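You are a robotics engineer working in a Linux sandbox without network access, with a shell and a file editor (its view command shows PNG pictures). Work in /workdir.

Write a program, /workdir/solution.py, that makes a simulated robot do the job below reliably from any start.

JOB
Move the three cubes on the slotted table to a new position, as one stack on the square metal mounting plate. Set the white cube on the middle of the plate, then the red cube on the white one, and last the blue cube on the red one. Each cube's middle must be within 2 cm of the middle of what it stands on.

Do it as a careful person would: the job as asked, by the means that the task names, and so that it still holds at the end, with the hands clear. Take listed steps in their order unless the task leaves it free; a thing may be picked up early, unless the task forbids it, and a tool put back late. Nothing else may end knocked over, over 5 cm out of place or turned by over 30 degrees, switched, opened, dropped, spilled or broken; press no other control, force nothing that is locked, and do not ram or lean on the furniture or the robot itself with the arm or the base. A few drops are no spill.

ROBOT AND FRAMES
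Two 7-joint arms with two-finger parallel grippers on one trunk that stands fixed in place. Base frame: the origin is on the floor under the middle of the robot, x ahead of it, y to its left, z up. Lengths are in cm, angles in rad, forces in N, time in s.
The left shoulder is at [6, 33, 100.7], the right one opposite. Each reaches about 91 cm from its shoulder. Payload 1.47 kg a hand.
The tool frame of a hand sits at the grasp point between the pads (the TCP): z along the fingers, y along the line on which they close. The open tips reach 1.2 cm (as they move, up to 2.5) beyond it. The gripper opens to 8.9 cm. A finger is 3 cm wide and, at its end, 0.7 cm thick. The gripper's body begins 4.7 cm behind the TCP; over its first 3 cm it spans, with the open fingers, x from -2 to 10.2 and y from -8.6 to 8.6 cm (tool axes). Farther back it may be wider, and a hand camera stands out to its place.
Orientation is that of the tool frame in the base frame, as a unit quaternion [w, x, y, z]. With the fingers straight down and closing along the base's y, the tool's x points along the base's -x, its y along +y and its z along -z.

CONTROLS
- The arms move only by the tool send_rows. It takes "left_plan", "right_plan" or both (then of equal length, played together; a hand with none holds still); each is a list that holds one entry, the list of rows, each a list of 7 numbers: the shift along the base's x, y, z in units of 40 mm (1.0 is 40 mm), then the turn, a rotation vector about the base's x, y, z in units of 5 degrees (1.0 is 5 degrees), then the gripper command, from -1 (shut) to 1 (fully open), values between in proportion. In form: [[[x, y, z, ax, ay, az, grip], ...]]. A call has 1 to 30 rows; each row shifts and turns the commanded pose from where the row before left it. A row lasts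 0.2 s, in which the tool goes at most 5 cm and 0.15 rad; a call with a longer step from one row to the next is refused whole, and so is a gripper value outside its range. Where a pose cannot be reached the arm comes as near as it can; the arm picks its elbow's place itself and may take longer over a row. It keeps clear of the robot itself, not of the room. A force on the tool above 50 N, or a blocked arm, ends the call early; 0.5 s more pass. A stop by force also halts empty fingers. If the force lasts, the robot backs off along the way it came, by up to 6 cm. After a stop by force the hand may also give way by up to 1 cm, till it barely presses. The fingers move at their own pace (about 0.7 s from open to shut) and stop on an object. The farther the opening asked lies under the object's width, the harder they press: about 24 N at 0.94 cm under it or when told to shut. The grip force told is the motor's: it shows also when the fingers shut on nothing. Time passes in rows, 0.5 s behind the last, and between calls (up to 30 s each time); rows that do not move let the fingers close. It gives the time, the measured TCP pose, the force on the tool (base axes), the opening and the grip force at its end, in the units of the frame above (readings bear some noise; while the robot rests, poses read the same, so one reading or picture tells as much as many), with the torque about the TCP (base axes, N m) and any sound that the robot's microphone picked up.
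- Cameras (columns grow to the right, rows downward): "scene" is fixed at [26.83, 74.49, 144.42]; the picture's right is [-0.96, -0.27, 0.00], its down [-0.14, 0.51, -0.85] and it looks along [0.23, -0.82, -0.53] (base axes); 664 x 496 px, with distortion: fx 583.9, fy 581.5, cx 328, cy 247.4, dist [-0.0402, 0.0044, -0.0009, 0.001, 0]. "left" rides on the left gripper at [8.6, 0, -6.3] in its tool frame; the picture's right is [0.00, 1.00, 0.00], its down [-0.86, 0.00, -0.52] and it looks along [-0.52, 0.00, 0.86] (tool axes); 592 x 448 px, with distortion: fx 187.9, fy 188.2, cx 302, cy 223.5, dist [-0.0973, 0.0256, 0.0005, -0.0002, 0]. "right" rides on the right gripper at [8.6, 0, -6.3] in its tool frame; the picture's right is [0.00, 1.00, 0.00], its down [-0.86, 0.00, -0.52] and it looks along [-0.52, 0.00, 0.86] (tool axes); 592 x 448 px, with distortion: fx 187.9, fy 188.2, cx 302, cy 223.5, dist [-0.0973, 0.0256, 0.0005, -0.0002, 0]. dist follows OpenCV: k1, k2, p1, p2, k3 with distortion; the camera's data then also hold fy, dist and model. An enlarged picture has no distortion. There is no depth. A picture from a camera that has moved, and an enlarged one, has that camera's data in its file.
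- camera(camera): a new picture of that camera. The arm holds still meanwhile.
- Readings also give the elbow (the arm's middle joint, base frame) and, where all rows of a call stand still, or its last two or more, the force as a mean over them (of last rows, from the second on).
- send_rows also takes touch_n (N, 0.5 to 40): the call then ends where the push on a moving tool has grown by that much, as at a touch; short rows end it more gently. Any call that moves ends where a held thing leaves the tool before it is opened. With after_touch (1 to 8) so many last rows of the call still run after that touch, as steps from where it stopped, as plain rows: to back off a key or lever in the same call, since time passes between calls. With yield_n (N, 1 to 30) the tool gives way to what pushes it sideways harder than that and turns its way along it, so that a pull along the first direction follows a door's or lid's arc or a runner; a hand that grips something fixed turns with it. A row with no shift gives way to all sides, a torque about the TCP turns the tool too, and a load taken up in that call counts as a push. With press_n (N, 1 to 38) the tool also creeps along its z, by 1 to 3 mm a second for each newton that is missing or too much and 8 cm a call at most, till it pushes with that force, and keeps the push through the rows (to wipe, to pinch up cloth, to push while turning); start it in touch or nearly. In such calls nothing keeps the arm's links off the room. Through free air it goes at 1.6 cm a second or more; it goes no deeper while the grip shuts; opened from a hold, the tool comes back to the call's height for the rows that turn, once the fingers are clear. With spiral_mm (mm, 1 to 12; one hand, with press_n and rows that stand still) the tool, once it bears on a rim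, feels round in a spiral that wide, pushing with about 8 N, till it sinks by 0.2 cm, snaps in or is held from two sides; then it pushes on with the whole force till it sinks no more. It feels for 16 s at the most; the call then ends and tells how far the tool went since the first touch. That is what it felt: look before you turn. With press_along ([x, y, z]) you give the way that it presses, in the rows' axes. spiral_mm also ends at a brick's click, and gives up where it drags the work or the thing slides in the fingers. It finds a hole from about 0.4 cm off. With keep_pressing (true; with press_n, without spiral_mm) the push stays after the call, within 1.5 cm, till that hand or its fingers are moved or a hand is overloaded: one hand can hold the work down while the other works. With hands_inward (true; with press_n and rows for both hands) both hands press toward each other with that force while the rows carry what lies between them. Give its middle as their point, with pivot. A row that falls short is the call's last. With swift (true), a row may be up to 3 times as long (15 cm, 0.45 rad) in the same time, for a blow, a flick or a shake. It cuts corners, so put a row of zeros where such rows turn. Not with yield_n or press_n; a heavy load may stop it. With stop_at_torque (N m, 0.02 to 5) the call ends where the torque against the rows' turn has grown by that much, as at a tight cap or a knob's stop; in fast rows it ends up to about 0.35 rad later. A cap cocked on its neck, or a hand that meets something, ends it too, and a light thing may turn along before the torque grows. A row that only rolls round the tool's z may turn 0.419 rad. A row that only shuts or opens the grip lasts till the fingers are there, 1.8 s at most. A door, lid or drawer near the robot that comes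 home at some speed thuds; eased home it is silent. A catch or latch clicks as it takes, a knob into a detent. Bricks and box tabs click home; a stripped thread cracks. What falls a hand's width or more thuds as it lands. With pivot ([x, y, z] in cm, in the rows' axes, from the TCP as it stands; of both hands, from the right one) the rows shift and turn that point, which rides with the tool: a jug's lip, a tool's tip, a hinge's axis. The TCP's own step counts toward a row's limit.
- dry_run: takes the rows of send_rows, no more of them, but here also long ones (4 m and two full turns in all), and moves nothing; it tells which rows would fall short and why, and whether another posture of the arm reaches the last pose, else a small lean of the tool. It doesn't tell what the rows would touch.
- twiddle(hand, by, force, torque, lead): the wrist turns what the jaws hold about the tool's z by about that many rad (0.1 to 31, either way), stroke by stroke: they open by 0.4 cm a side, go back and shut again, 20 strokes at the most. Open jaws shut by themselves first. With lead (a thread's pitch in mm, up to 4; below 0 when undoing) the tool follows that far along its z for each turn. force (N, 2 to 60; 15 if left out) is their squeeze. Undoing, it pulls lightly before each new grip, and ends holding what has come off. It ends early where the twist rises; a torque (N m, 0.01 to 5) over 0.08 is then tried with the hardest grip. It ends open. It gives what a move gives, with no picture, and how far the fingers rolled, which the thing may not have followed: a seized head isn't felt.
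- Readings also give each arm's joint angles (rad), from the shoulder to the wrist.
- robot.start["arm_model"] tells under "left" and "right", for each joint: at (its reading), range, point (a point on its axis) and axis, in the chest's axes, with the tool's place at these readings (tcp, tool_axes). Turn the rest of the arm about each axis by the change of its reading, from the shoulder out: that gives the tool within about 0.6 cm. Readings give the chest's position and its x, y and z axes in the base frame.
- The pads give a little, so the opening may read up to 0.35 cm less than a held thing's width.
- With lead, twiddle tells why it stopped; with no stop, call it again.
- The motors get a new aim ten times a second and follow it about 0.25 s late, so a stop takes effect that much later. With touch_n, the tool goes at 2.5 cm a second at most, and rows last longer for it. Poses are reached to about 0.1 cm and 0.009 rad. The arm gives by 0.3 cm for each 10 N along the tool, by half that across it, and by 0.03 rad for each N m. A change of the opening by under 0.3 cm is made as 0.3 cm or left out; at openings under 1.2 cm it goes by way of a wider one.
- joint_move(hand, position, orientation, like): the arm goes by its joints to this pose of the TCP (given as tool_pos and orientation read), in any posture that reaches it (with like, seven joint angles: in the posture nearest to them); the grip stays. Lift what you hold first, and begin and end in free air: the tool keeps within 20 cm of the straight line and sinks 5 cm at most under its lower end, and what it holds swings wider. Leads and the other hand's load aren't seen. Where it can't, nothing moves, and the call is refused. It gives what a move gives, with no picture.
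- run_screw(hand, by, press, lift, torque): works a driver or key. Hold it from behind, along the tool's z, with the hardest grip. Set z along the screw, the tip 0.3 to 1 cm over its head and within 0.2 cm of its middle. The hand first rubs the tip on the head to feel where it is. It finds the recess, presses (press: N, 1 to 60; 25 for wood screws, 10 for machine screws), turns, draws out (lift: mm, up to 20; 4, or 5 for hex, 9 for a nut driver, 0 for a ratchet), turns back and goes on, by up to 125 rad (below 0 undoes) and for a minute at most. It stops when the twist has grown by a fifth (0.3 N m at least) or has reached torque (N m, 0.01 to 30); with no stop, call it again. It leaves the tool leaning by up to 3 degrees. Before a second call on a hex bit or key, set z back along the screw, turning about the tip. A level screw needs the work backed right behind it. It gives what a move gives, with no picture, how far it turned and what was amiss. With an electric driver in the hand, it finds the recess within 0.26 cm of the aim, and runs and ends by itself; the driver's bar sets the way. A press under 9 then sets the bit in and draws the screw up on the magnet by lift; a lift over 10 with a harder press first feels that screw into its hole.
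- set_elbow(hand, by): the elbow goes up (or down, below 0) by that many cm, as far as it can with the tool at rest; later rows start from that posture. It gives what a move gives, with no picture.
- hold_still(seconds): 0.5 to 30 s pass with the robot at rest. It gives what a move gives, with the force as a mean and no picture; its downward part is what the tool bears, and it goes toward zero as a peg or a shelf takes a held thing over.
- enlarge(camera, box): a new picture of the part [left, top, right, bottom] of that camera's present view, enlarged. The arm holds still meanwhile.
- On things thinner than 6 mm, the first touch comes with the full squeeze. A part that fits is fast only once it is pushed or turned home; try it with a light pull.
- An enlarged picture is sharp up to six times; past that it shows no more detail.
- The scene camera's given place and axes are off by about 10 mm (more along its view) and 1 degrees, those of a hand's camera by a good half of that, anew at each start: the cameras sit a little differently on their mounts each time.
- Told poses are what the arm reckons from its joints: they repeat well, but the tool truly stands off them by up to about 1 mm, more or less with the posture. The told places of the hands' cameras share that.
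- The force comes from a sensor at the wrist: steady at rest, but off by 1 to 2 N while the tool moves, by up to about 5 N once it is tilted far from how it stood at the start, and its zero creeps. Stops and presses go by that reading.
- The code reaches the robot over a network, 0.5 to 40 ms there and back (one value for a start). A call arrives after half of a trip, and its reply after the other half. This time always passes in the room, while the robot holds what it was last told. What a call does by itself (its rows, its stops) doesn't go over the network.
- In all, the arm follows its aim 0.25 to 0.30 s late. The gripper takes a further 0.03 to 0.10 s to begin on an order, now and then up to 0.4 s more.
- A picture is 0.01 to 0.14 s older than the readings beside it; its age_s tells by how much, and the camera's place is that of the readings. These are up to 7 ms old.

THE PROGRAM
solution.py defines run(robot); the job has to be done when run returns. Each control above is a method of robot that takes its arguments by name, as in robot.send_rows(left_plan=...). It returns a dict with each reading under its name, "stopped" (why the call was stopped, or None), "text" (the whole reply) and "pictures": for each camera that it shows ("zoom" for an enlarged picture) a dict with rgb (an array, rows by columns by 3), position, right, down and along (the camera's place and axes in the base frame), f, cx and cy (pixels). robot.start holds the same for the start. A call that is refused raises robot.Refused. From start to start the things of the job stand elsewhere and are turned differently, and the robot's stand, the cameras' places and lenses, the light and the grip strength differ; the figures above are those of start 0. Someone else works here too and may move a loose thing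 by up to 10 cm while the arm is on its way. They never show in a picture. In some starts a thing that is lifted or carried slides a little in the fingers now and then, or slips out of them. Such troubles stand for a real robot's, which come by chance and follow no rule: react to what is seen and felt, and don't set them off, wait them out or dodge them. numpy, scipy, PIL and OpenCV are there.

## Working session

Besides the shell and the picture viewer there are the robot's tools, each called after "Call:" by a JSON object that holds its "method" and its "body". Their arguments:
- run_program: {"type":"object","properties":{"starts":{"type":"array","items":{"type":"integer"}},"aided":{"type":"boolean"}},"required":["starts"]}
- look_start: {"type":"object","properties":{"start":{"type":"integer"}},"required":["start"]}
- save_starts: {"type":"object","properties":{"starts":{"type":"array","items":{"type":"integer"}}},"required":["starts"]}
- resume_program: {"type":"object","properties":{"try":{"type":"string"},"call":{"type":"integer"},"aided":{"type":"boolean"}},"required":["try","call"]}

Start 0 reads:
time_s: 0.0
left_tool_pos: [36.11, 15.15, 114.6]
left_orientation: [0.0, 0.0, 1.0, 0.0]
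left_contact_force: [0.0, 0.0, 0.0]
left_ft_torque: [0.0, 0.0, 0.0]
left_gripper_width: 8.9
left_gripper_force: 0.1
left_joint angles: [1.143, -0.449, -0.436, 1.908, -0.185, 1.646, -2.409]
left_elbow: [4.5, 41.59, 129.19]
right_tool_pos: [34.4, -18.75, 110.56]
right_orientation: [0.0, -0.001, 1.0, 0.001]
right_contact_force: [0.0, 0.0, 0.0]
right_ft_torque: [0.0, 0.0, 0.0]
right_gripper_width: 8.9
right_gripper_force: 0.0
right_joint angles: [1.082, -0.604, -0.422, 2.128, -0.234, 1.574, -2.417]
right_elbow: [1.92, -45.21, 127.51]
chest position: [-0.0, -0.02, 100.71]
chest axes: [[1.0, 0.0, 0.0], [0.0, 1.0, 0.0], [0.0, 0.0, 1.0]]
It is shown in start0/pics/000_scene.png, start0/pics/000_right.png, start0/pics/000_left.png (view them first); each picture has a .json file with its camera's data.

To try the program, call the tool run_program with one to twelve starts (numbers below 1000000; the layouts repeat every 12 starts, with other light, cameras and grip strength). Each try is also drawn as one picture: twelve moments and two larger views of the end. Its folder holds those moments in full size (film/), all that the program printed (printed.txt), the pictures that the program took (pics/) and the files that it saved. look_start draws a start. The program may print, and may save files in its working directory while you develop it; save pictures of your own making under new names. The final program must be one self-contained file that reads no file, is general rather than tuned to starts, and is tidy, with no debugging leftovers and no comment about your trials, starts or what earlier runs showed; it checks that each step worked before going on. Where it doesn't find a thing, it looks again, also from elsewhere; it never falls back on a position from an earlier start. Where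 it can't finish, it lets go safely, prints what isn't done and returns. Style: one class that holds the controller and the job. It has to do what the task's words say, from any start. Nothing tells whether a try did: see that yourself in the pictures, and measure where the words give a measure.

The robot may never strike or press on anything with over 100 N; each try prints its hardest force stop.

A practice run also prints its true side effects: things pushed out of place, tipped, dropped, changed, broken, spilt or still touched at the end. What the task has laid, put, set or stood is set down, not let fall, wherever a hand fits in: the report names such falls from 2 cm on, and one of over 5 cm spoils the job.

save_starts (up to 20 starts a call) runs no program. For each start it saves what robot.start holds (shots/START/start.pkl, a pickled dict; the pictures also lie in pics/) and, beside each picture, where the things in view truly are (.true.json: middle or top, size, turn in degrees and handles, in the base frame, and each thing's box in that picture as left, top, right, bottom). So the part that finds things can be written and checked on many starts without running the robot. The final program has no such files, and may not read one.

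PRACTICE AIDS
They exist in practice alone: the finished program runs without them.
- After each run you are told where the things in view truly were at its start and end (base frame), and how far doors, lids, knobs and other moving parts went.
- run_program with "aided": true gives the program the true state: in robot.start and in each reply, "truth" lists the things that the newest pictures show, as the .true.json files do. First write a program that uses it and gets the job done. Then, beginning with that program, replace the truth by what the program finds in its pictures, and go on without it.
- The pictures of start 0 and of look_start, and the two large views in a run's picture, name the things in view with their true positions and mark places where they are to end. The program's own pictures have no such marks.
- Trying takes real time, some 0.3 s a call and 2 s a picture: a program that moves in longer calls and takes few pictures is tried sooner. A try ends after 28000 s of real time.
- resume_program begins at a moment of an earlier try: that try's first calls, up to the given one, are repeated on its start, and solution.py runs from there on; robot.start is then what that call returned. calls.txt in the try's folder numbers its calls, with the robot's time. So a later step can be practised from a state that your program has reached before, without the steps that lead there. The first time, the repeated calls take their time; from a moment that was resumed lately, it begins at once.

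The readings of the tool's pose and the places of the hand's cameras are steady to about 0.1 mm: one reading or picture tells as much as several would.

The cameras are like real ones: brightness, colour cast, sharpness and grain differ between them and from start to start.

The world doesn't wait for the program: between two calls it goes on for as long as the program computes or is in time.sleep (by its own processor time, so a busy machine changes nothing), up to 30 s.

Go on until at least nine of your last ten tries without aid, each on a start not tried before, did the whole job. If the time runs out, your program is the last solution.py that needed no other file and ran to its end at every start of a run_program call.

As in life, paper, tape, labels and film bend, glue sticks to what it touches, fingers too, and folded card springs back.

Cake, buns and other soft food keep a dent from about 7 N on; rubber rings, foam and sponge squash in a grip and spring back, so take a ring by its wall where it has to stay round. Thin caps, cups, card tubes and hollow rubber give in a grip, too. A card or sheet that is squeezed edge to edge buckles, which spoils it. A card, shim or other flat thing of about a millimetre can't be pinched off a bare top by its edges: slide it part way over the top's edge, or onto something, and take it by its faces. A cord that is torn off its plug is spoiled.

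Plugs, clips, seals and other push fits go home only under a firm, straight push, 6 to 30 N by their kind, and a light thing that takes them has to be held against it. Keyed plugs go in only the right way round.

```bash
cd /workdir; ls -laR . | head -50; for f in start0/pics/*.json; do echo $f; cat $f; echo; done; nproc; python3 -V
```

```text
.:
total 16
drwxr-xr-x  4 agent agent 4096 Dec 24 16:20 .
drwxr-xr-x 22 root  root  4096 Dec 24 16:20 ..
drwxr-xr-x  2 agent agent 4096 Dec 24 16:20 pics
drwxr-xr-x  3 agent agent 4096 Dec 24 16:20 start0

./pics:
total 8
drwxr-xr-x 2 agent agent 4096 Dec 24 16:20 .
drwxr-xr-x 4 agent agent 4096 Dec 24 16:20 ..

./start0:
total 12
drwxr-xr-x 3 agent agent 4096 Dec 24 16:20 .
drwxr-xr-x 4 agent agent 4096 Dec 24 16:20 ..
drwxr-xr-x 2 agent agent 4096 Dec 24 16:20 pics

./start0/pics:
total 1156
drwxr-xr-x 2 agent agent   4096 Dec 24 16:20 .
drwxr-xr-x 3 agent agent   4096 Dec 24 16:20 ..
-rw-r--r-- 1 agent agent    268 Jan  1  1970 000_left.json
-rw-r--r-- 1 agent agent 392820 Jan  1  1970 000_left.png
-rw-r--r-- 1 agent agent    270 Jan  1  1970 000_right.json
-rw-r--r-- 1 agent agent 363879 Jan  1  1970 000_right.png
-rw-r--r-- 1 agent agent    275 Jan  1  1970 000_scene.json
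-rw-r--r-- 1 agent agent 404250 Jan  1  1970 000_scene.png
start0/pics/000_left.json
{"position": [27.49, 15.07, 120.86], "right": [0.0004, 1.0, 0.0004], "down": [0.856, -0.0006, 0.517], "along": [0.517, 0.0002, -0.856], "f": 187.9, "cx": 302.0, "cy": 223.5, "fy": 188.2, "dist": [-0.0973, 0.0256, 0.0005, -0.0002, 0], "model": "radial", "age_s": 0.025}
start0/pics/000_right.json
{"position": [25.78, -18.86, 116.87], "right": [-0.0014, 1.0, 0.0021], "down": [0.8559, 0.0, 0.5172], "along": [0.5172, 0.0025, -0.8559], "f": 187.9, "cx": 302.0, "cy": 223.5, "fy": 188.2, "dist": [-0.0973, 0.0256, 0.0005, -0.0002, 0], "model": "radial", "age_s": 0.021}
start0/pics/000_scene.json
{"position": [26.83, 74.49, 144.42], "right": [-0.9634, -0.2682, 0.0], "down": [-0.1425, 0.5116, -0.8473], "along": [0.2273, -0.8163, -0.5311], "f": 583.9, "cx": 328.0, "cy": 247.4, "fy": 581.5, "dist": [-0.0402, 0.0044, -0.0009, 0.001, 0], "model": "radial", "age_s": 0.092}
2
Python 3.13.15
```

View /workdir/start0/pics/000_scene.png

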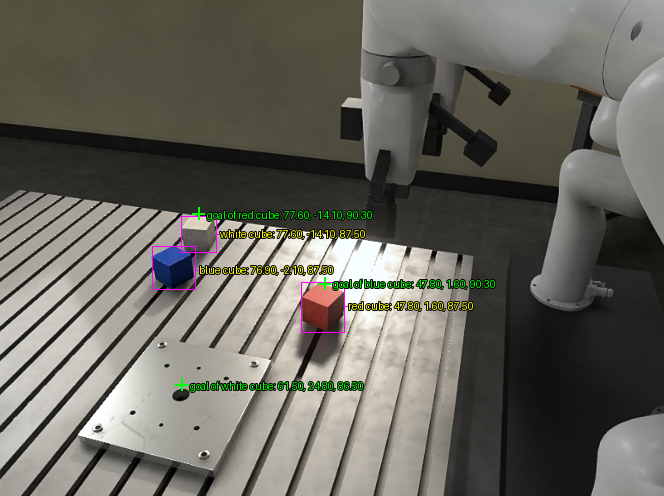

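View /workdir/start0/pics/000_left.png

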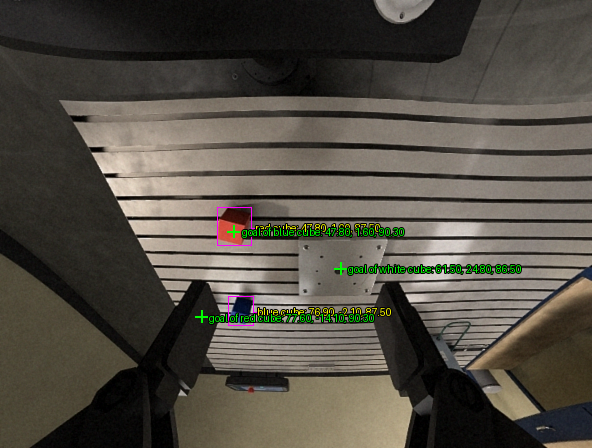

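View /workdir/start0/pics/000_right.png

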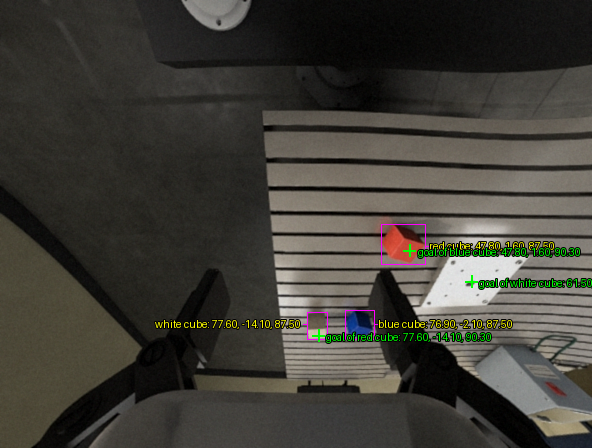

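Call:
{"method": "save_starts", "body": {"starts": [0,1,2,3,4,5,6,7,8,9,10,11,12,13,14,15,16,17,18,19]}}

```text
shots/0: start.pkl, pics/000_scene.true.json, pics/000_right.true.json, pics/000_left.true.json
shots/1: start.pkl, pics/000_scene.true.json, pics/000_right.true.json, pics/000_left.true.json
shots/2: start.pkl, pics/000_scene.true.json, pics/000_right.true.json, pics/000_left.true.json
shots/3: start.pkl, pics/000_scene.true.json, pics/000_right.true.json, pics/000_left.true.json
shots/4: start.pkl, pics/000_scene.true.json, pics/000_right.true.json, pics/000_left.true.json
shots/5: start.pkl, pics/000_scene.true.json, pics/000_right.true.json, pics/000_left.true.json
shots/6: start.pkl, pics/000_scene.true.json, pics/000_right.true.json, pics/000_left.true.json
shots/7: start.pkl, pics/000_scene.true.json, pics/000_right.true.json, pics/000_left.true.json
shots/8: start.pkl, pics/000_scene.true.json, pics/000_right.true.json, pics/000_left.true.json
shots/9: start.pkl, pics/000_scene.true.json, pics/000_right.true.json, pics/000_left.true.json
shots/10: start.pkl, pics/000_scene.true.json, pics/000_right.true.json, pics/000_left.true.json
shots/11: start.pkl, pics/000_scene.true.json, pics/000_right.true.json, pics/000_left.true.json
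shots/12: start.pkl, pics/000_scene.true.json, pics/000_right.true.json, pics/000_left.true.json
shots/13: start.pkl, pics/000_scene.true.json, pics/000_right.true.json, pics/000_left.true.json
shots/14: start.pkl, pics/000_scene.true.json, pics/000_right.true.json, pics/000_left.true.json
shots/15: start.pkl, pics/000_scene.true.json, pics/000_right.true.json, pics/000_left.true.json
shots/16: start.pkl, pics/000_scene.true.json, pics/000_right.true.json, pics/000_left.true.json
shots/17: start.pkl, pics/000_scene.true.json, pics/000_right.true.json, pics/000_left.true.json
shots/18: start.pkl, pics/000_scene.true.json, pics/000_right.true.json, pics/000_left.true.json
shots/19: start.pkl, pics/000_scene.true.json, pics/000_right.true.json, pics/000_left.true.json
```

```bash
cd /workdir; ls -R shots/0; cat shots/0/pics/000_scene.true.json; echo; python3 -c "
import pickle
s=pickle.load(open('shots/0/start.pkl','rb'))
for k,v in s.items():
    if k=='pictures':
        for c,p in v.items(): print(c,{a:(b if a!='rgb' else (b.shape,b.dtype)) for a,b in p.items()})
    else: print(k,':',v)
"
```

```text
shots/0:
pics
start.pkl

shots/0/pics:
000_left.json
000_left.png
000_left.true.json
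000_right.json
000_right.png
000_right.true.json
000_scene.json
000_scene.png
000_scene.true.json
{"time_s": 0.0, "things": [{"name": "white cube", "centre": [77.6, -14.1, 87.5], "size": [5.0, 5.0, 5.0], "yaw": -173.0, "tilt": 0, "foot_top_z": [85.0, 90.0], "box": [181, 216, 216, 252]}, {"name": "mounting plate", "top": [61.5, 24.8, 86.5], "size": [15.0, 14.0], "yaw": 90.0}, {"name": "red cube", "centre": [47.8, 1.6, 87.5], "size": [5.0, 5.0, 5.0], "yaw": 73.0, "tilt": 0, "foot_top_z": [85.0, 90.0], "box": [301, 282, 344, 332]}, {"name": "blue cube", "centre": [76.9, -2.1, 87.5], "size": [5.0, 5.0, 5.0], "yaw": 156.0, "tilt": 0, "foot_top_z": [85.0, 90.0], "box": [152, 246, 195, 289]}]}
stopped : None
text : time_s: 0.0
left_tool_pos: [36.11, 15.15, 114.6]
left_orientation: [0.0, 0.0, 1.0, 0.0]
left_contact_force: [0.0, 0.0, 0.0]
left_ft_torque: [0.0, 0.0, 0.0]
left_gripper_width: 8.9
left_gripper_force: 0.1
left_joint angles: [1.143, -0.449, -0.436, 1.908, -0.185, 1.646, -2.409]
left_elbow: [4.5, 41.59, 129.19]
right_tool_pos: [34.4, -18.75, 110.56]
right_orientation: [0.0, -0.001, 1.0, 0.001]
right_contact_force: [0.0, 0.0, 0.0]
right_ft_torque: [0.0, 0.0, 0.0]
right_gripper_width: 8.9
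right_gripper_force: 0.0
right_joint angles: [1.082, -0.604, -0.422, 2.128, -0.234, 1.574, -2.417]
right_elbow: [1.92, -45.21, 127.51]
chest position: [-0.0, -0.02, 100.71]
chest axes: [[1.0, 0.0, 0.0], [0.0, 1.0, 0.0], [0.0, 0.0, 1.0]]
time_s : 0.0
left_tool_pos : [36.11, 15.15, 114.6]
left_orientation : [0.0, 0.0, 1.0, 0.0]
left_contact_force : [0.0, 0.0, 0.0]
left_ft_torque : [0.0, 0.0, 0.0]
left_gripper_width : 8.9
left_gripper_force : 0.1
left_joint angles : [1.143, -0.449, -0.436, 1.908, -0.185, 1.646, -2.409]
left_elbow : [4.5, 41.59, 129.19]
right_tool_pos : [34.4, -18.75, 110.56]
right_orientation : [0.0, -0.001, 1.0, 0.001]
right_contact_force : [0.0, 0.0, 0.0]
right_ft_torque : [0.0, 0.0, 0.0]
right_gripper_width : 8.9
right_gripper_force : 0.0
right_joint angles : [1.082, -0.604, -0.422, 2.128, -0.234, 1.574, -2.417]
right_elbow : [1.92, -45.21, 127.51]
chest position : [-0.0, -0.02, 100.71]
chest axes : [[1.0, 0.0, 0.0], [0.0, 1.0, 0.0], [0.0, 0.0, 1.0]]
scene {'position': array([ 26.83,  74.49, 144.42]), 'right': array([-0.9634, -0.2682,  0.    ]), 'down': array([-0.1425,  0.5116, -0.8473]), 'along': array([ 0.2273, -0.8163, -0.5311]), 'f': 583.9, 'cx': 328.0, 'cy': 247.4, 'fy': 581.5, 'dist': array([-0.0402,  0.0044, -0.0009,  0.001 ,  0.    ]), 'model': 'radial', 'age_s': 0.092, 'rgb': ((496, 664, 3), dtype('uint8'))}
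right {'position': array([ 25.78, -18.86, 116.87]), 'right': array([-0.0014,  1.    ,  0.0021]), 'down': array([0.8559, 0.    , 0.5172]), 'along': array([ 0.5172,  0.0025, -0.8559]), 'f': 187.9, 'cx': 302.0, 'cy': 223.5, 'fy': 188.2, 'dist': array([-0.0973,  0.0256,  0.0005, -0.0002,  0.    ]), 'model': 'radial', 'age_s': 0.021, 'rgb': ((448, 592, 3), dtype('uint8'))}
left {'position': array([ 27.49,  15.07, 120.86]), 'right': array([4.e-04, 1.e+00, 4.e-04]), 'down': array([ 8.56e-01, -6.00e-04,  5.17e-01]), 'along': array([ 5.17e-01,  2.00e-04, -8.56e-01]), 'f': 187.9, 'cx': 302.0, 'cy': 223.5, 'fy': 188.2, 'dist': array([-0.0973,  0.0256,  0.0005, -0.0002,  0.    ]), 'model': 'radial', 'age_s': 0.025, 'rgb': ((448, 592, 3), dtype('uint8'))}
arm_model : {'left': {'at': [1.14337, -0.44872, -0.43651, 1.90677, -0.18466, 1.64567, -2.40925], 'range': [[-3.05433, 3.05433], [-2.02458, 2.05949], [-3.05433, 3.05433], [-0.05236, 3.15905], [-3.05433, 3.05433], [-1.65806, 3.10669], [-3.05433, 3.05433]], 'point': [[6.0, 33.0, 0.0], [6.0, 33.0, 0.0], [0.73, 44.57, 26.4], [4.53, 41.59, 28.46], [30.47, 20.2, 38.6], [30.47, 20.2, 38.6], [36.12, 15.13, 28.89]], 'axis': [[0.0, 0.0, -1.0], [0.91, 0.4145, 0.0], [0.1798, -0.3948, -0.901], [0.6669, 0.7223, -0.1834], [-0.742, 0.6663, -0.074], [0.6682, 0.744, -0.0002], [0.0007, -0.0003, 1.0]], 'slides': [False, False, False, False, False, False, False], 'tcp': [36.11, 15.13, 13.91], 'tool_axes': [[-1.0, -0.0006, 0.0007], [-0.0006, 1.0, 0.0003], [-0.0007, 0.0003, -1.0]]}, 'right': {'at': [1.08228, -0.60371, -0.42272, 2.12721, -0.23353, 1.57446, -2.41746], 'range': [[-3.05433, 3.05433], [-2.02458, 2.05949], [-3.05433, 3.05433], [-0.05236, 3.15905], [-3.05433, 3.05433], [-1.65806, 3.10669], [-3.05433, 3.05433]], 'point': [[6.0, -33.0, 0.0], [6.0,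 -33.0, 0.0], [-1.8, -47.69, 24.12], [1.95, -45.22, 26.84], [28.72, -23.84, 34.54], [28.72, -23.84, 34.54], [34.4, -18.77, 24.85]], 'axis': [[0.0, 0.0, 1.0], [-0.8831, 0.4693, 0.0], [-0.2664, -0.5013, 0.8233], [-0.6468, 0.7262, 0.2329], [0.7475, 0.6642, 0.0048], [-0.6643, 0.7475, 0.0015], [-0.0001, 0.0019, -1.0]], 'slides': [False, False, False, False, False, False, False], 'tcp': [34.4, -18.74, 9.87], 'tool_axes': [[-1.0, -0.0024, 0.0001], [-0.0024, 1.0, 0.0019], [-0.0001, 0.0019, -1.0]]}}
```

```bash
cd /workdir; python3 -c "
import pickle,json
import numpy as np
from PIL import Image
for i in range(20):
    s=pickle.load(open(f'shots/{i}/start.pkl','rb'))
    T={}
    for c in ['scene','left','right']:
        t=json.load(open(f'shots/{i}/pics/000_{c}.true.json'))
        print(i,c,t) if c=='scene' else None
    print('   ',s['left_tool_pos'],s['right_tool_pos'],s['pictures']['scene']['position'],s['pictures']['scene']['along'],s['pictures']['scene']['f'],s['pictures']['left']['f'])
for c in ['scene','left','right']:
  for part in range(2):
    ims=[pickle.load(open(f'shots/{i}/start.pkl','rb'))['pictures'][c]['rgb'] for i in range(part*9,part*9+9)]
    h=max(a.shape[0] for a in ims);w=max(a.shape[1] for a in ims)
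    M=np.zeros((3*h,3*w,3),np.uint8)
    for k,a in enumerate(ims): M[k//3*h:k//3*h+a.shape[0],k%3*w:k%3*w+a.shape[1]]=a
    Image.fromarray(M).save(f'pics/m_{c}{part}.png')
"
```

```text
0 scene {'time_s': 0.0, 'things': [{'name': 'white cube', 'centre': [77.6, -14.1, 87.5], 'size': [5.0, 5.0, 5.0], 'yaw': -173.0, 'tilt': 0, 'foot_top_z': [85.0, 90.0], 'box': [181, 216, 216, 252]}, {'name': 'mounting plate', 'top': [61.5, 24.8, 86.5], 'size': [15.0, 14.0], 'yaw': 90.0}, {'name': 'red cube', 'centre': [47.8, 1.6, 87.5], 'size': [5.0, 5.0, 5.0], 'yaw': 73.0, 'tilt': 0, 'foot_top_z': [85.0, 90.0], 'box': [301, 282, 344, 332]}, {'name': 'blue cube', 'centre': [76.9, -2.1, 87.5], 'size': [5.0, 5.0, 5.0], 'yaw': 156.0, 'tilt': 0, 'foot_top_z': [85.0, 90.0], 'box': [152, 246, 195, 289]}]}
    [36.11, 15.15, 114.6] [34.4, -18.75, 110.56] [ 26.83  74.49 144.42] [ 0.2273 -0.8163 -0.5311] 583.9 187.9
1 scene {'time_s': 0.0, 'things': [{'name': 'white cube', 'centre': [51.5, -27.7, 87.5], 'size': [5.0, 5.0, 5.0], 'yaw': 66.0, 'tilt': 0, 'foot_top_z': [85.0, 90.0], 'box': [152, 218, 191, 262]}, {'name': 'mounting plate', 'top': [61.5, 19.9, 86.5], 'size': [15.0, 14.0], 'yaw': 90.0}, {'name': 'red cube', 'centre': [39.1, -7.8, 87.5], 'size': [5.0, 5.0, 5.0], 'yaw': 132.0, 'tilt': 0, 'foot_top_z': [85.0, 90.0], 'box': [288, 230, 318, 271]}, {'name': 'blue cube', 'centre': [71.6, 2.2, 87.5], 'size': [5.0, 5.0, 5.0], 'yaw': -65.0, 'tilt': 0, 'foot_top_z': [85.0, 90.0], 'box': [166, 365, 224, 428]}]}
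    [38.5, 7.01, 110.94] [35.05, -17.5, 116.24] [ 96.31  41.68 142.95] [-0.6367 -0.5074 -0.5806] 555.6 187.9
2 scene {'time_s': 0.0, 'things': [{'name': 'white cube', 'centre': [67.2, -22.8, 87.5], 'size': [5.0, 5.0, 5.0], 'yaw': -106.0, 'tilt': 0, 'foot_top_z': [85.0, 90.0], 'box': [142, 236, 185, 284]}, {'name': 'mounting plate', 'top': [66.5, 24.9, 86.5], 'size': [15.0, 14.0], 'yaw': 90.0}, {'name': 'red cube', 'centre': [81.3, 11.1, 87.5], 'size': [5.0, 5.0, 5.0], 'yaw': 155.0, 'tilt': 0, 'foot_top_z': [85.0, 90.0], 'box': [209, 391, 263, 460]}, {'name': 'blue cube', 'centre': [43.7, 0.8, 87.5], 'size': [5.0, 5.0, 5.0], 'yaw': 105.0, 'tilt': 0, 'foot_top_z': [85.0, 90.0], 'box': [341, 229, 380, 275]}]}
    [40.77, 21.84, 108.07] [36.23, -14.9, 118.68] [105.97  47.06 148.51] [-0.6073 -0.532  -0.59  ] 576.2 187.9
3 scene {'time_s': 0.0, 'things': [{'name': 'white cube', 'centre': [58.2, -8.7, 87.5], 'size': [5.0, 5.0, 5.0], 'yaw': 0.0, 'tilt': 0, 'foot_top_z': [85.0, 90.0], 'box': [231, 215, 271, 262]}, {'name': 'mounting plate', 'top': [56.5, 24.8, 86.5], 'size': [15.0, 14.0], 'yaw': 90.0}, {'name': 'red cube', 'centre': [73.7, -6.9, 87.5], 'size': [5.0, 5.0, 5.0], 'yaw': 108.0, 'tilt': 0, 'foot_top_z': [85.0, 90.0], 'box': [137, 246, 185, 299]}, {'name': 'blue cube', 'centre': [35.0, -16.5, 87.5], 'size': [5.0, 5.0, 5.0], 'yaw': 159.0, 'tilt': 0, 'foot_top_z': [85.0, 90.0], 'box': [341, 161, 370, 199]}]}
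    [37.97, 9.76, 109.52] [34.19, -19.0, 113.56] [ 74.26  62.91 154.63] [-0.2885 -0.677  -0.6771] 578.2 187.9
4 scene {'time_s': 0.0, 'things': [{'name': 'white cube', 'centre': [58.7, -25.6, 87.5], 'size': [5.0, 5.0, 5.0], 'yaw': -67.0, 'tilt': 0, 'foot_top_z': [85.0, 90.0], 'box': [141, 228, 188, 276]}, {'name': 'mounting plate', 'top': [56.5, 19.9, 86.5], 'size': [15.0, 14.0], 'yaw': 90.0}, {'name': 'red cube', 'centre': [59.8, -6.2, 87.5], 'size': [5.0, 5.0, 5.0], 'yaw': -93.0, 'tilt': 0, 'foot_top_z': [85.0, 90.0], 'box': [207, 301, 257, 356]}, {'name': 'blue cube', 'centre': [61.0, -14.0, 87.5], 'size': [5.0, 5.0, 5.0], 'yaw': -55.0, 'tilt': 0, 'foot_top_z': [85.0, 90.0], 'box': [172, 279, 218, 326]}]}
    [37.96, 9.63, 115.99] [39.38, -24.24, 110.5] [ 78.69  34.73 164.76] [-0.4133 -0.429  -0.8032] 572.8 187.9
5 scene {'time_s': 0.0, 'things': [{'name': 'white cube', 'centre': [64.0, -21.5, 87.5], 'size': [5.0, 5.0, 5.0], 'yaw': 31.0, 'tilt': 0, 'foot_top_z': [85.0, 90.0], 'box': [149, 300, 186, 344]}, {'name': 'mounting plate', 'top': [61.5, 24.9, 86.5], 'size': [15.0, 14.0], 'yaw': 90.0}, {'name': 'red cube', 'centre': [47.7, -21.9, 87.5], 'size': [5.0, 5.0, 5.0], 'yaw': -119.0, 'tilt': 0, 'foot_top_z': [85.0, 90.0], 'box': [196, 229, 237, 275]}, {'name': 'blue cube', 'centre': [78.7, -11.8, 87.5], 'size': [5.0, 5.0, 5.0], 'yaw': -54.0, 'tilt': 0, 'foot_top_z': [85.0, 90.0], 'box': [146, 397, 188, 448]}]}
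    [37.71, 10.65, 112.83] [33.28, -20.7, 112.07] [ 97.03  23.18 168.91] [-0.5624 -0.2565 -0.7861] 553.0 187.9
6 scene {'time_s': 0.0, 'things': [{'name': 'white cube', 'centre': [83.8, -9.3, 87.5], 'size': [5.0, 5.0, 5.0], 'yaw': 37.0, 'tilt': 0, 'foot_top_z': [85.0, 90.0], 'box': [179, 237, 215, 277]}, {'name': 'mounting plate', 'top': [66.5, 24.9, 86.5], 'size': [15.0, 14.0], 'yaw': 90.0}, {'name': 'red cube', 'centre': [51.1, 5.0, 87.5], 'size': [5.0, 5.0, 5.0], 'yaw': 136.0, 'tilt': 0, 'foot_top_z': [85.0, 90.0], 'box': [349, 264, 384, 306]}, {'name': 'blue cube', 'centre': [62.7, -22.9, 87.5], 'size': [5.0, 5.0, 5.0], 'yaw': 169.0, 'tilt': 0, 'foot_top_z': [85.0, 90.0], 'box': [276, 192, 300, 222]}]}
    [36.38, 14.52, 116.95] [35.43, -16.66, 117.07] [ 75.52  91.55 175.02] [-0.1377 -0.74   -0.6583] 641.8 187.9
7 scene {'time_s': 0.0, 'things': [{'name': 'white cube', 'centre': [58.3, -4.6, 87.5], 'size': [5.0, 5.0, 5.0], 'yaw': -149.0, 'tilt': 0, 'foot_top_z': [85.0, 90.0], 'box': [329, 343, 368, 393]}, {'name': 'mounting plate', 'top': [61.5, 24.9, 86.5], 'size': [15.0, 14.0], 'yaw': 90.0}, {'name': 'red cube', 'centre': [41.2, 7.5, 87.5], 'size': [5.0, 5.0, 5.0], 'yaw': -113.0, 'tilt': 0, 'foot_top_z': [85.0, 90.0], 'box': [294, 232, 334, 281]}, {'name': 'blue cube', 'centre': [56.1, -14.7, 87.5], 'size': [5.0, 5.0, 5.0], 'yaw': -51.0, 'tilt': 0, 'foot_top_z': [85.0, 90.0], 'box': [270, 387, 311, 434]}]}
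    [36.09, 15.17, 110.62] [41.76, -19.94, 108.72] [ 77.58 -29.96 160.85] [-0.3775  0.4476 -0.8106] 538.9 187.9
8 scene {'time_s': 0.0, 'things': [{'name': 'white cube', 'centre': [49.9, -3.2, 87.5], 'size': [5.0, 5.0, 5.0], 'yaw': -16.0, 'tilt': 0, 'foot_top_z': [85.0, 90.0], 'box': [287, 240, 321, 283]}, {'name': 'mounting plate', 'top': [61.5, 24.8, 86.5], 'size': [15.0, 14.0], 'yaw': 90.0}, {'name': 'red cube', 'centre': [73.9, -2.7, 87.5], 'size': [5.0, 5.0, 5.0], 'yaw': 39.0, 'tilt': 0, 'foot_top_z': [85.0, 90.0], 'box': [142, 280, 192, 331]}, {'name': 'blue cube', 'centre': [53.3, -19.5, 87.5], 'size': [5.0, 5.0, 5.0], 'yaw': 5.0, 'tilt': 0, 'foot_top_z': [85.0, 90.0], 'box': [233, 201, 269, 242]}]}
    [35.33, 16.98, 113.19] [37.03, -12.67, 117.62] [ 80.88  62.19 142.27] [-0.37   -0.7245 -0.5816] 538.7 187.9
9 scene {'time_s': 0.0, 'things': [{'name': 'white cube', 'centre': [48.4, -12.3, 87.5], 'size': [5.0, 5.0, 5.0], 'yaw': -77.0, 'tilt': 0, 'foot_top_z': [85.0, 90.0], 'box': [246, 216, 285, 261]}, {'name': 'mounting plate', 'top': [56.5, 19.9, 86.5], 'size': [15.0, 14.0], 'yaw': 90.0}, {'name': 'red cube', 'centre': [47.7, 4.3, 87.5], 'size': [5.0, 5.0, 5.0], 'yaw': 16.0, 'tilt': 0, 'foot_top_z': [85.0, 90.0], 'box': [268, 271, 314, 324]}, {'name': 'blue cube', 'centre': [57.5, -9.9, 87.5], 'size': [5.0, 5.0, 5.0], 'yaw': 154.0, 'tilt': 0, 'foot_top_z': [85.0, 90.0], 'box': [194, 232, 235, 276]}]}
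    [36.02, 15.33, 116.47] [35.08, -17.37, 110.65] [ 59.16  64.05 141.33] [-0.2275 -0.7808 -0.5819] 538.1 187.9
10 scene {'time_s': 0.0, 'things': [{'name': 'white cube', 'centre': [46.6, -10.1, 87.5], 'size': [5.0, 5.0, 5.0], 'yaw': -93.0, 'tilt': 0, 'foot_top_z': [85.0, 90.0], 'box': [240, 235, 281, 281]}, {'name': 'mounting plate', 'top': [56.5, 24.9, 86.5], 'size': [15.0, 14.0], 'yaw': 90.0}, {'name': 'red cube', 'centre': [63.7, 0.4, 87.5], 'size': [5.0, 5.0, 5.0], 'yaw': 117.0, 'tilt': 0, 'foot_top_z': [85.0, 90.0], 'box': [158, 298, 212, 355]}, {'name': 'blue cube', 'centre': [31.3, -8.1, 87.5], 'size': [5.0, 5.0, 5.0], 'yaw': -133.0, 'tilt': 0, 'foot_top_z': [85.0, 90.0], 'box': [326, 218, 359, 258]}]}
    [36.5, 14.21, 111.07] [35.54, -16.48, 109.15] [ 79.07  63.58 139.1 ] [-0.4407 -0.719  -0.5374] 566.2 187.9
11 scene {'time_s': 0.0, 'things': [{'name': 'white cube', 'centre': [78.1, -25.8, 87.5], 'size': [5.0, 5.0, 5.0], 'yaw': 94.0, 'tilt': 0, 'foot_top_z': [85.0, 90.0], 'box': [155, 416, 203, 465]}, {'name': 'mounting plate', 'top': [56.5, 19.9, 86.5], 'size': [15.0, 14.0], 'yaw': 90.0}, {'name': 'red cube', 'centre': [33.5, 2.7, 87.5], 'size': [5.0, 5.0, 5.0], 'yaw': -91.0, 'tilt': 0, 'foot_top_z': [85.0, 90.0], 'box': [371, 235, 398, 271]}, {'name': 'blue cube', 'centre': [41.7, -1.4, 87.5], 'size': [5.0, 5.0, 5.0], 'yaw': -89.0, 'tilt': 0, 'foot_top_z': [85.0, 90.0], 'box': [347, 261, 375, 299]}]}
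    [37.33, 11.75, 113.93] [40.09, -23.12, 107.92] [115.41  -0.46 160.21] [-0.7316 -0.0785 -0.6771] 546.6 187.9
12 scene {'time_s': 0.0, 'things': [{'name': 'white cube', 'centre': [77.6, -14.1, 87.5], 'size': [5.0, 5.0, 5.0], 'yaw': -173.0, 'tilt': 0, 'foot_top_z': [85.0, 90.0], 'box': [510, 367, 558, 420]}, {'name': 'mounting plate', 'top': [61.5, 24.9, 86.5], 'size': [15.0, 14.0], 'yaw': 90.0}, {'name': 'red cube', 'centre': [47.8, 1.6, 87.5], 'size': [5.0, 5.0, 5.0], 'yaw': 73.0, 'tilt': 0, 'foot_top_z': [85.0, 90.0], 'box': [415, 238, 453, 279]}, {'name': 'blue cube', 'centre': [76.9, -2.1, 87.5], 'size': [5.0, 5.0, 5.0], 'yaw': 156.0, 'tilt': 0, 'foot_top_z': [85.0, 90.0], 'box': [538, 322, 586, 369]}]}
    [35.99, 15.48, 112.85] [35.23, -60.43, 115.75] [ 85.46 -73.41 168.17] [-0.4638  0.5578 -0.6883] 564.1 187.9
13 scene {'time_s': 0.0, 'things': [{'name': 'white cube', 'centre': [51.5, -27.7, 87.5], 'size': [5.0, 5.0, 5.0], 'yaw': 66.0, 'tilt': 0, 'foot_top_z': [85.0, 90.0], 'box': [237, 171, 266, 204]}, {'name': 'mounting plate', 'top': [61.5, 19.9, 86.5], 'size': [15.0, 14.0], 'yaw': 90.0}, {'name': 'red cube', 'centre': [39.1, -7.8, 87.5], 'size': [5.0, 5.0, 5.0], 'yaw': 132.0, 'tilt': 0, 'foot_top_z': [85.0, 90.0], 'box': [331, 214, 364, 256]}, {'name': 'blue cube', 'centre': [71.6, 2.2, 87.5], 'size': [5.0, 5.0, 5.0], 'yaw': -65.0, 'tilt': 0, 'foot_top_z': [85.0, 90.0], 'box': [172, 316, 221, 368]}]}
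    [36.86, 13.24, 114.68] [40.42, -22.59, 110.04] [ 68.73  45.81 160.55] [-0.2677 -0.5701 -0.7767] 482.0 187.9
14 scene {'time_s': 0.0, 'things': [{'name': 'white cube', 'centre': [67.2, -22.8, 87.5], 'size': [5.0, 5.0, 5.0], 'yaw': -106.0, 'tilt': 0, 'foot_top_z': [85.0, 90.0], 'box': [183, 277, 220, 319]}, {'name': 'mounting plate', 'top': [66.5, 24.9, 86.5], 'size': [15.0, 14.0], 'yaw': 90.0}, {'name': 'red cube', 'centre': [81.3, 11.1, 87.5], 'size': [5.0, 5.0, 5.0], 'yaw': 155.0, 'tilt': 0, 'foot_top_z': [85.0, 90.0], 'box': [258, 431, 301, 484]}, {'name': 'blue cube', 'centre': [43.7, 0.8, 87.5], 'size': [5.0, 5.0, 5.0], 'yaw': 105.0, 'tilt': 0, 'foot_top_z': [85.0, 90.0], 'box': [350, 265, 382, 304]}]}
    [34.37, 18.92, 113.57] [35.44, -60.14, 110.64] [103.29  39.13 170.35] [-0.5357 -0.4193 -0.7329] 530.2 187.9
15 scene {'time_s': 0.0, 'things': [{'name': 'white cube', 'centre': [58.2, -8.7, 87.5], 'size': [5.0, 5.0, 5.0], 'yaw': 0.0, 'tilt': 0, 'foot_top_z': [85.0, 90.0], 'box': [221, 231, 265, 282]}, {'name': 'mounting plate', 'top': [56.5, 24.9, 86.5], 'size': [15.0, 14.0], 'yaw': 90.0}, {'name': 'red cube', 'centre': [73.7, -6.9, 87.5], 'size': [5.0, 5.0, 5.0], 'yaw': 108.0, 'tilt': 0, 'foot_top_z': [85.0, 90.0], 'box': [125, 270, 179, 327]}, {'name': 'blue cube', 'centre': [35.0, -16.5, 87.5], 'size': [5.0, 5.0, 5.0], 'yaw': 159.0, 'tilt': 0, 'foot_top_z': [85.0, 90.0], 'box': [326, 170, 358, 210]}]}
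    [36.92, 13.03, 109.46] [35.88, -15.76, 114.9] [ 84.66  62.29 149.99] [-0.4098 -0.6718 -0.617 ] 611.5 187.9
16 scene {'time_s': 0.0, 'things': [{'name': 'white cube', 'centre': [58.7, -25.6, 87.5], 'size': [5.0, 5.0, 5.0], 'yaw': -67.0, 'tilt': 0, 'foot_top_z': [85.0, 90.0], 'box': [197, 312, 236, 359]}, {'name': 'mounting plate', 'top': [56.5, 19.9, 86.5], 'size': [15.0, 14.0], 'yaw': 90.0}, {'name': 'red cube', 'centre': [59.8, -6.2, 87.5], 'size': [5.0, 5.0, 5.0], 'yaw': -93.0, 'tilt': 0, 'foot_top_z': [85.0, 90.0], 'box': [310, 343, 354, 399]}, {'name': 'blue cube', 'centre': [61.0, -14.0, 87.5], 'size': [5.0, 5.0, 5.0], 'yaw': -55.0, 'tilt': 0, 'foot_top_z': [85.0, 90.0], 'box': [259, 337, 301, 390]}]}
    [38.45, 7.58, 111.47] [30.56, -64.63, 114.03] [116.49  14.25 157.33] [-0.7422 -0.2582 -0.6184] 605.6 187.9
17 scene {'time_s': 0.0, 'things': [{'name': 'white cube', 'centre': [64.0, -21.5, 87.5], 'size': [5.0, 5.0, 5.0], 'yaw': 31.0, 'tilt': 0, 'foot_top_z': [85.0, 90.0], 'box': [207, 226, 242, 263]}, {'name': 'mounting plate', 'top': [61.5, 24.9, 86.5], 'size': [15.0, 14.0], 'yaw': 90.0}, {'name': 'red cube', 'centre': [47.7, -21.9, 87.5], 'size': [5.0, 5.0, 5.0], 'yaw': -119.0, 'tilt': 0, 'foot_top_z': [85.0, 90.0], 'box': [278, 201, 302, 233]}, {'name': 'blue cube', 'centre': [78.7, -11.8, 87.5], 'size': [5.0, 5.0, 5.0], 'yaw': -54.0, 'tilt': 0, 'foot_top_z': [85.0, 90.0], 'box': [160, 279, 198, 320]}]}
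    [38.47, 7.31, 117.36] [35.91, -29.17, 111.89] [101.89  74.63 178.17] [-0.4193 -0.6154 -0.6675] 641.8 187.9
18 scene {'time_s': 0.0, 'things': [{'name': 'white cube', 'centre': [83.8, -9.3, 87.5], 'size': [5.0, 5.0, 5.0], 'yaw': 37.0, 'tilt': 0, 'foot_top_z': [85.0, 90.0], 'box': [266, 404, 318, 467]}, {'name': 'mounting plate', 'top': [66.5, 24.8, 86.5], 'size': [15.0, 14.0], 'yaw': 90.0}, {'name': 'red cube', 'centre': [51.1, 4.9, 87.5], 'size': [5.0, 5.0, 5.0], 'yaw': 136.0, 'tilt': 0, 'foot_top_z': [85.0, 90.0], 'box': [318, 236, 354, 279]}, {'name': 'blue cube', 'centre': [62.7, -22.9, 87.5], 'size': [5.0, 5.0, 5.0], 'yaw': 169.0, 'tilt': 0, 'foot_top_z': [85.0, 90.0], 'box': [169, 313, 211, 356]}]}
    [36.7, 13.76, 116.42] [34.62, -18.26, 110.67] [117.19  -9.84 154.43] [-0.6941  0.1531 -0.7034] 491.0 187.9
19 scene {'time_s': 0.0, 'things': [{'name': 'white cube', 'centre': [58.3, -4.6, 87.5], 'size': [5.0, 5.0, 5.0], 'yaw': -149.0, 'tilt': 0, 'foot_top_z': [85.0, 90.0], 'box': [182, 199, 229, 251]}, {'name': 'mounting plate', 'top': [61.5, 24.9, 86.5], 'size': [15.0, 14.0], 'yaw': 90.0}, {'name': 'red cube', 'centre': [41.2, 7.5, 87.5], 'size': [5.0, 5.0, 5.0], 'yaw': -113.0, 'tilt': 0, 'foot_top_z': [85.0, 90.0], 'box': [311, 232, 346, 278]}, {'name': 'blue cube', 'centre': [56.1, -14.7, 87.5], 'size': [5.0, 5.0, 5.0], 'yaw': -51.0, 'tilt': 0, 'foot_top_z': [85.0, 90.0], 'box': [185, 158, 230, 204]}]}
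    [35.32, 16.75, 118.24] [35.33, -16.92, 113.07] [ 58.47  60.62 155.67] [-0.21   -0.622  -0.7543] 560.2 187.9
```

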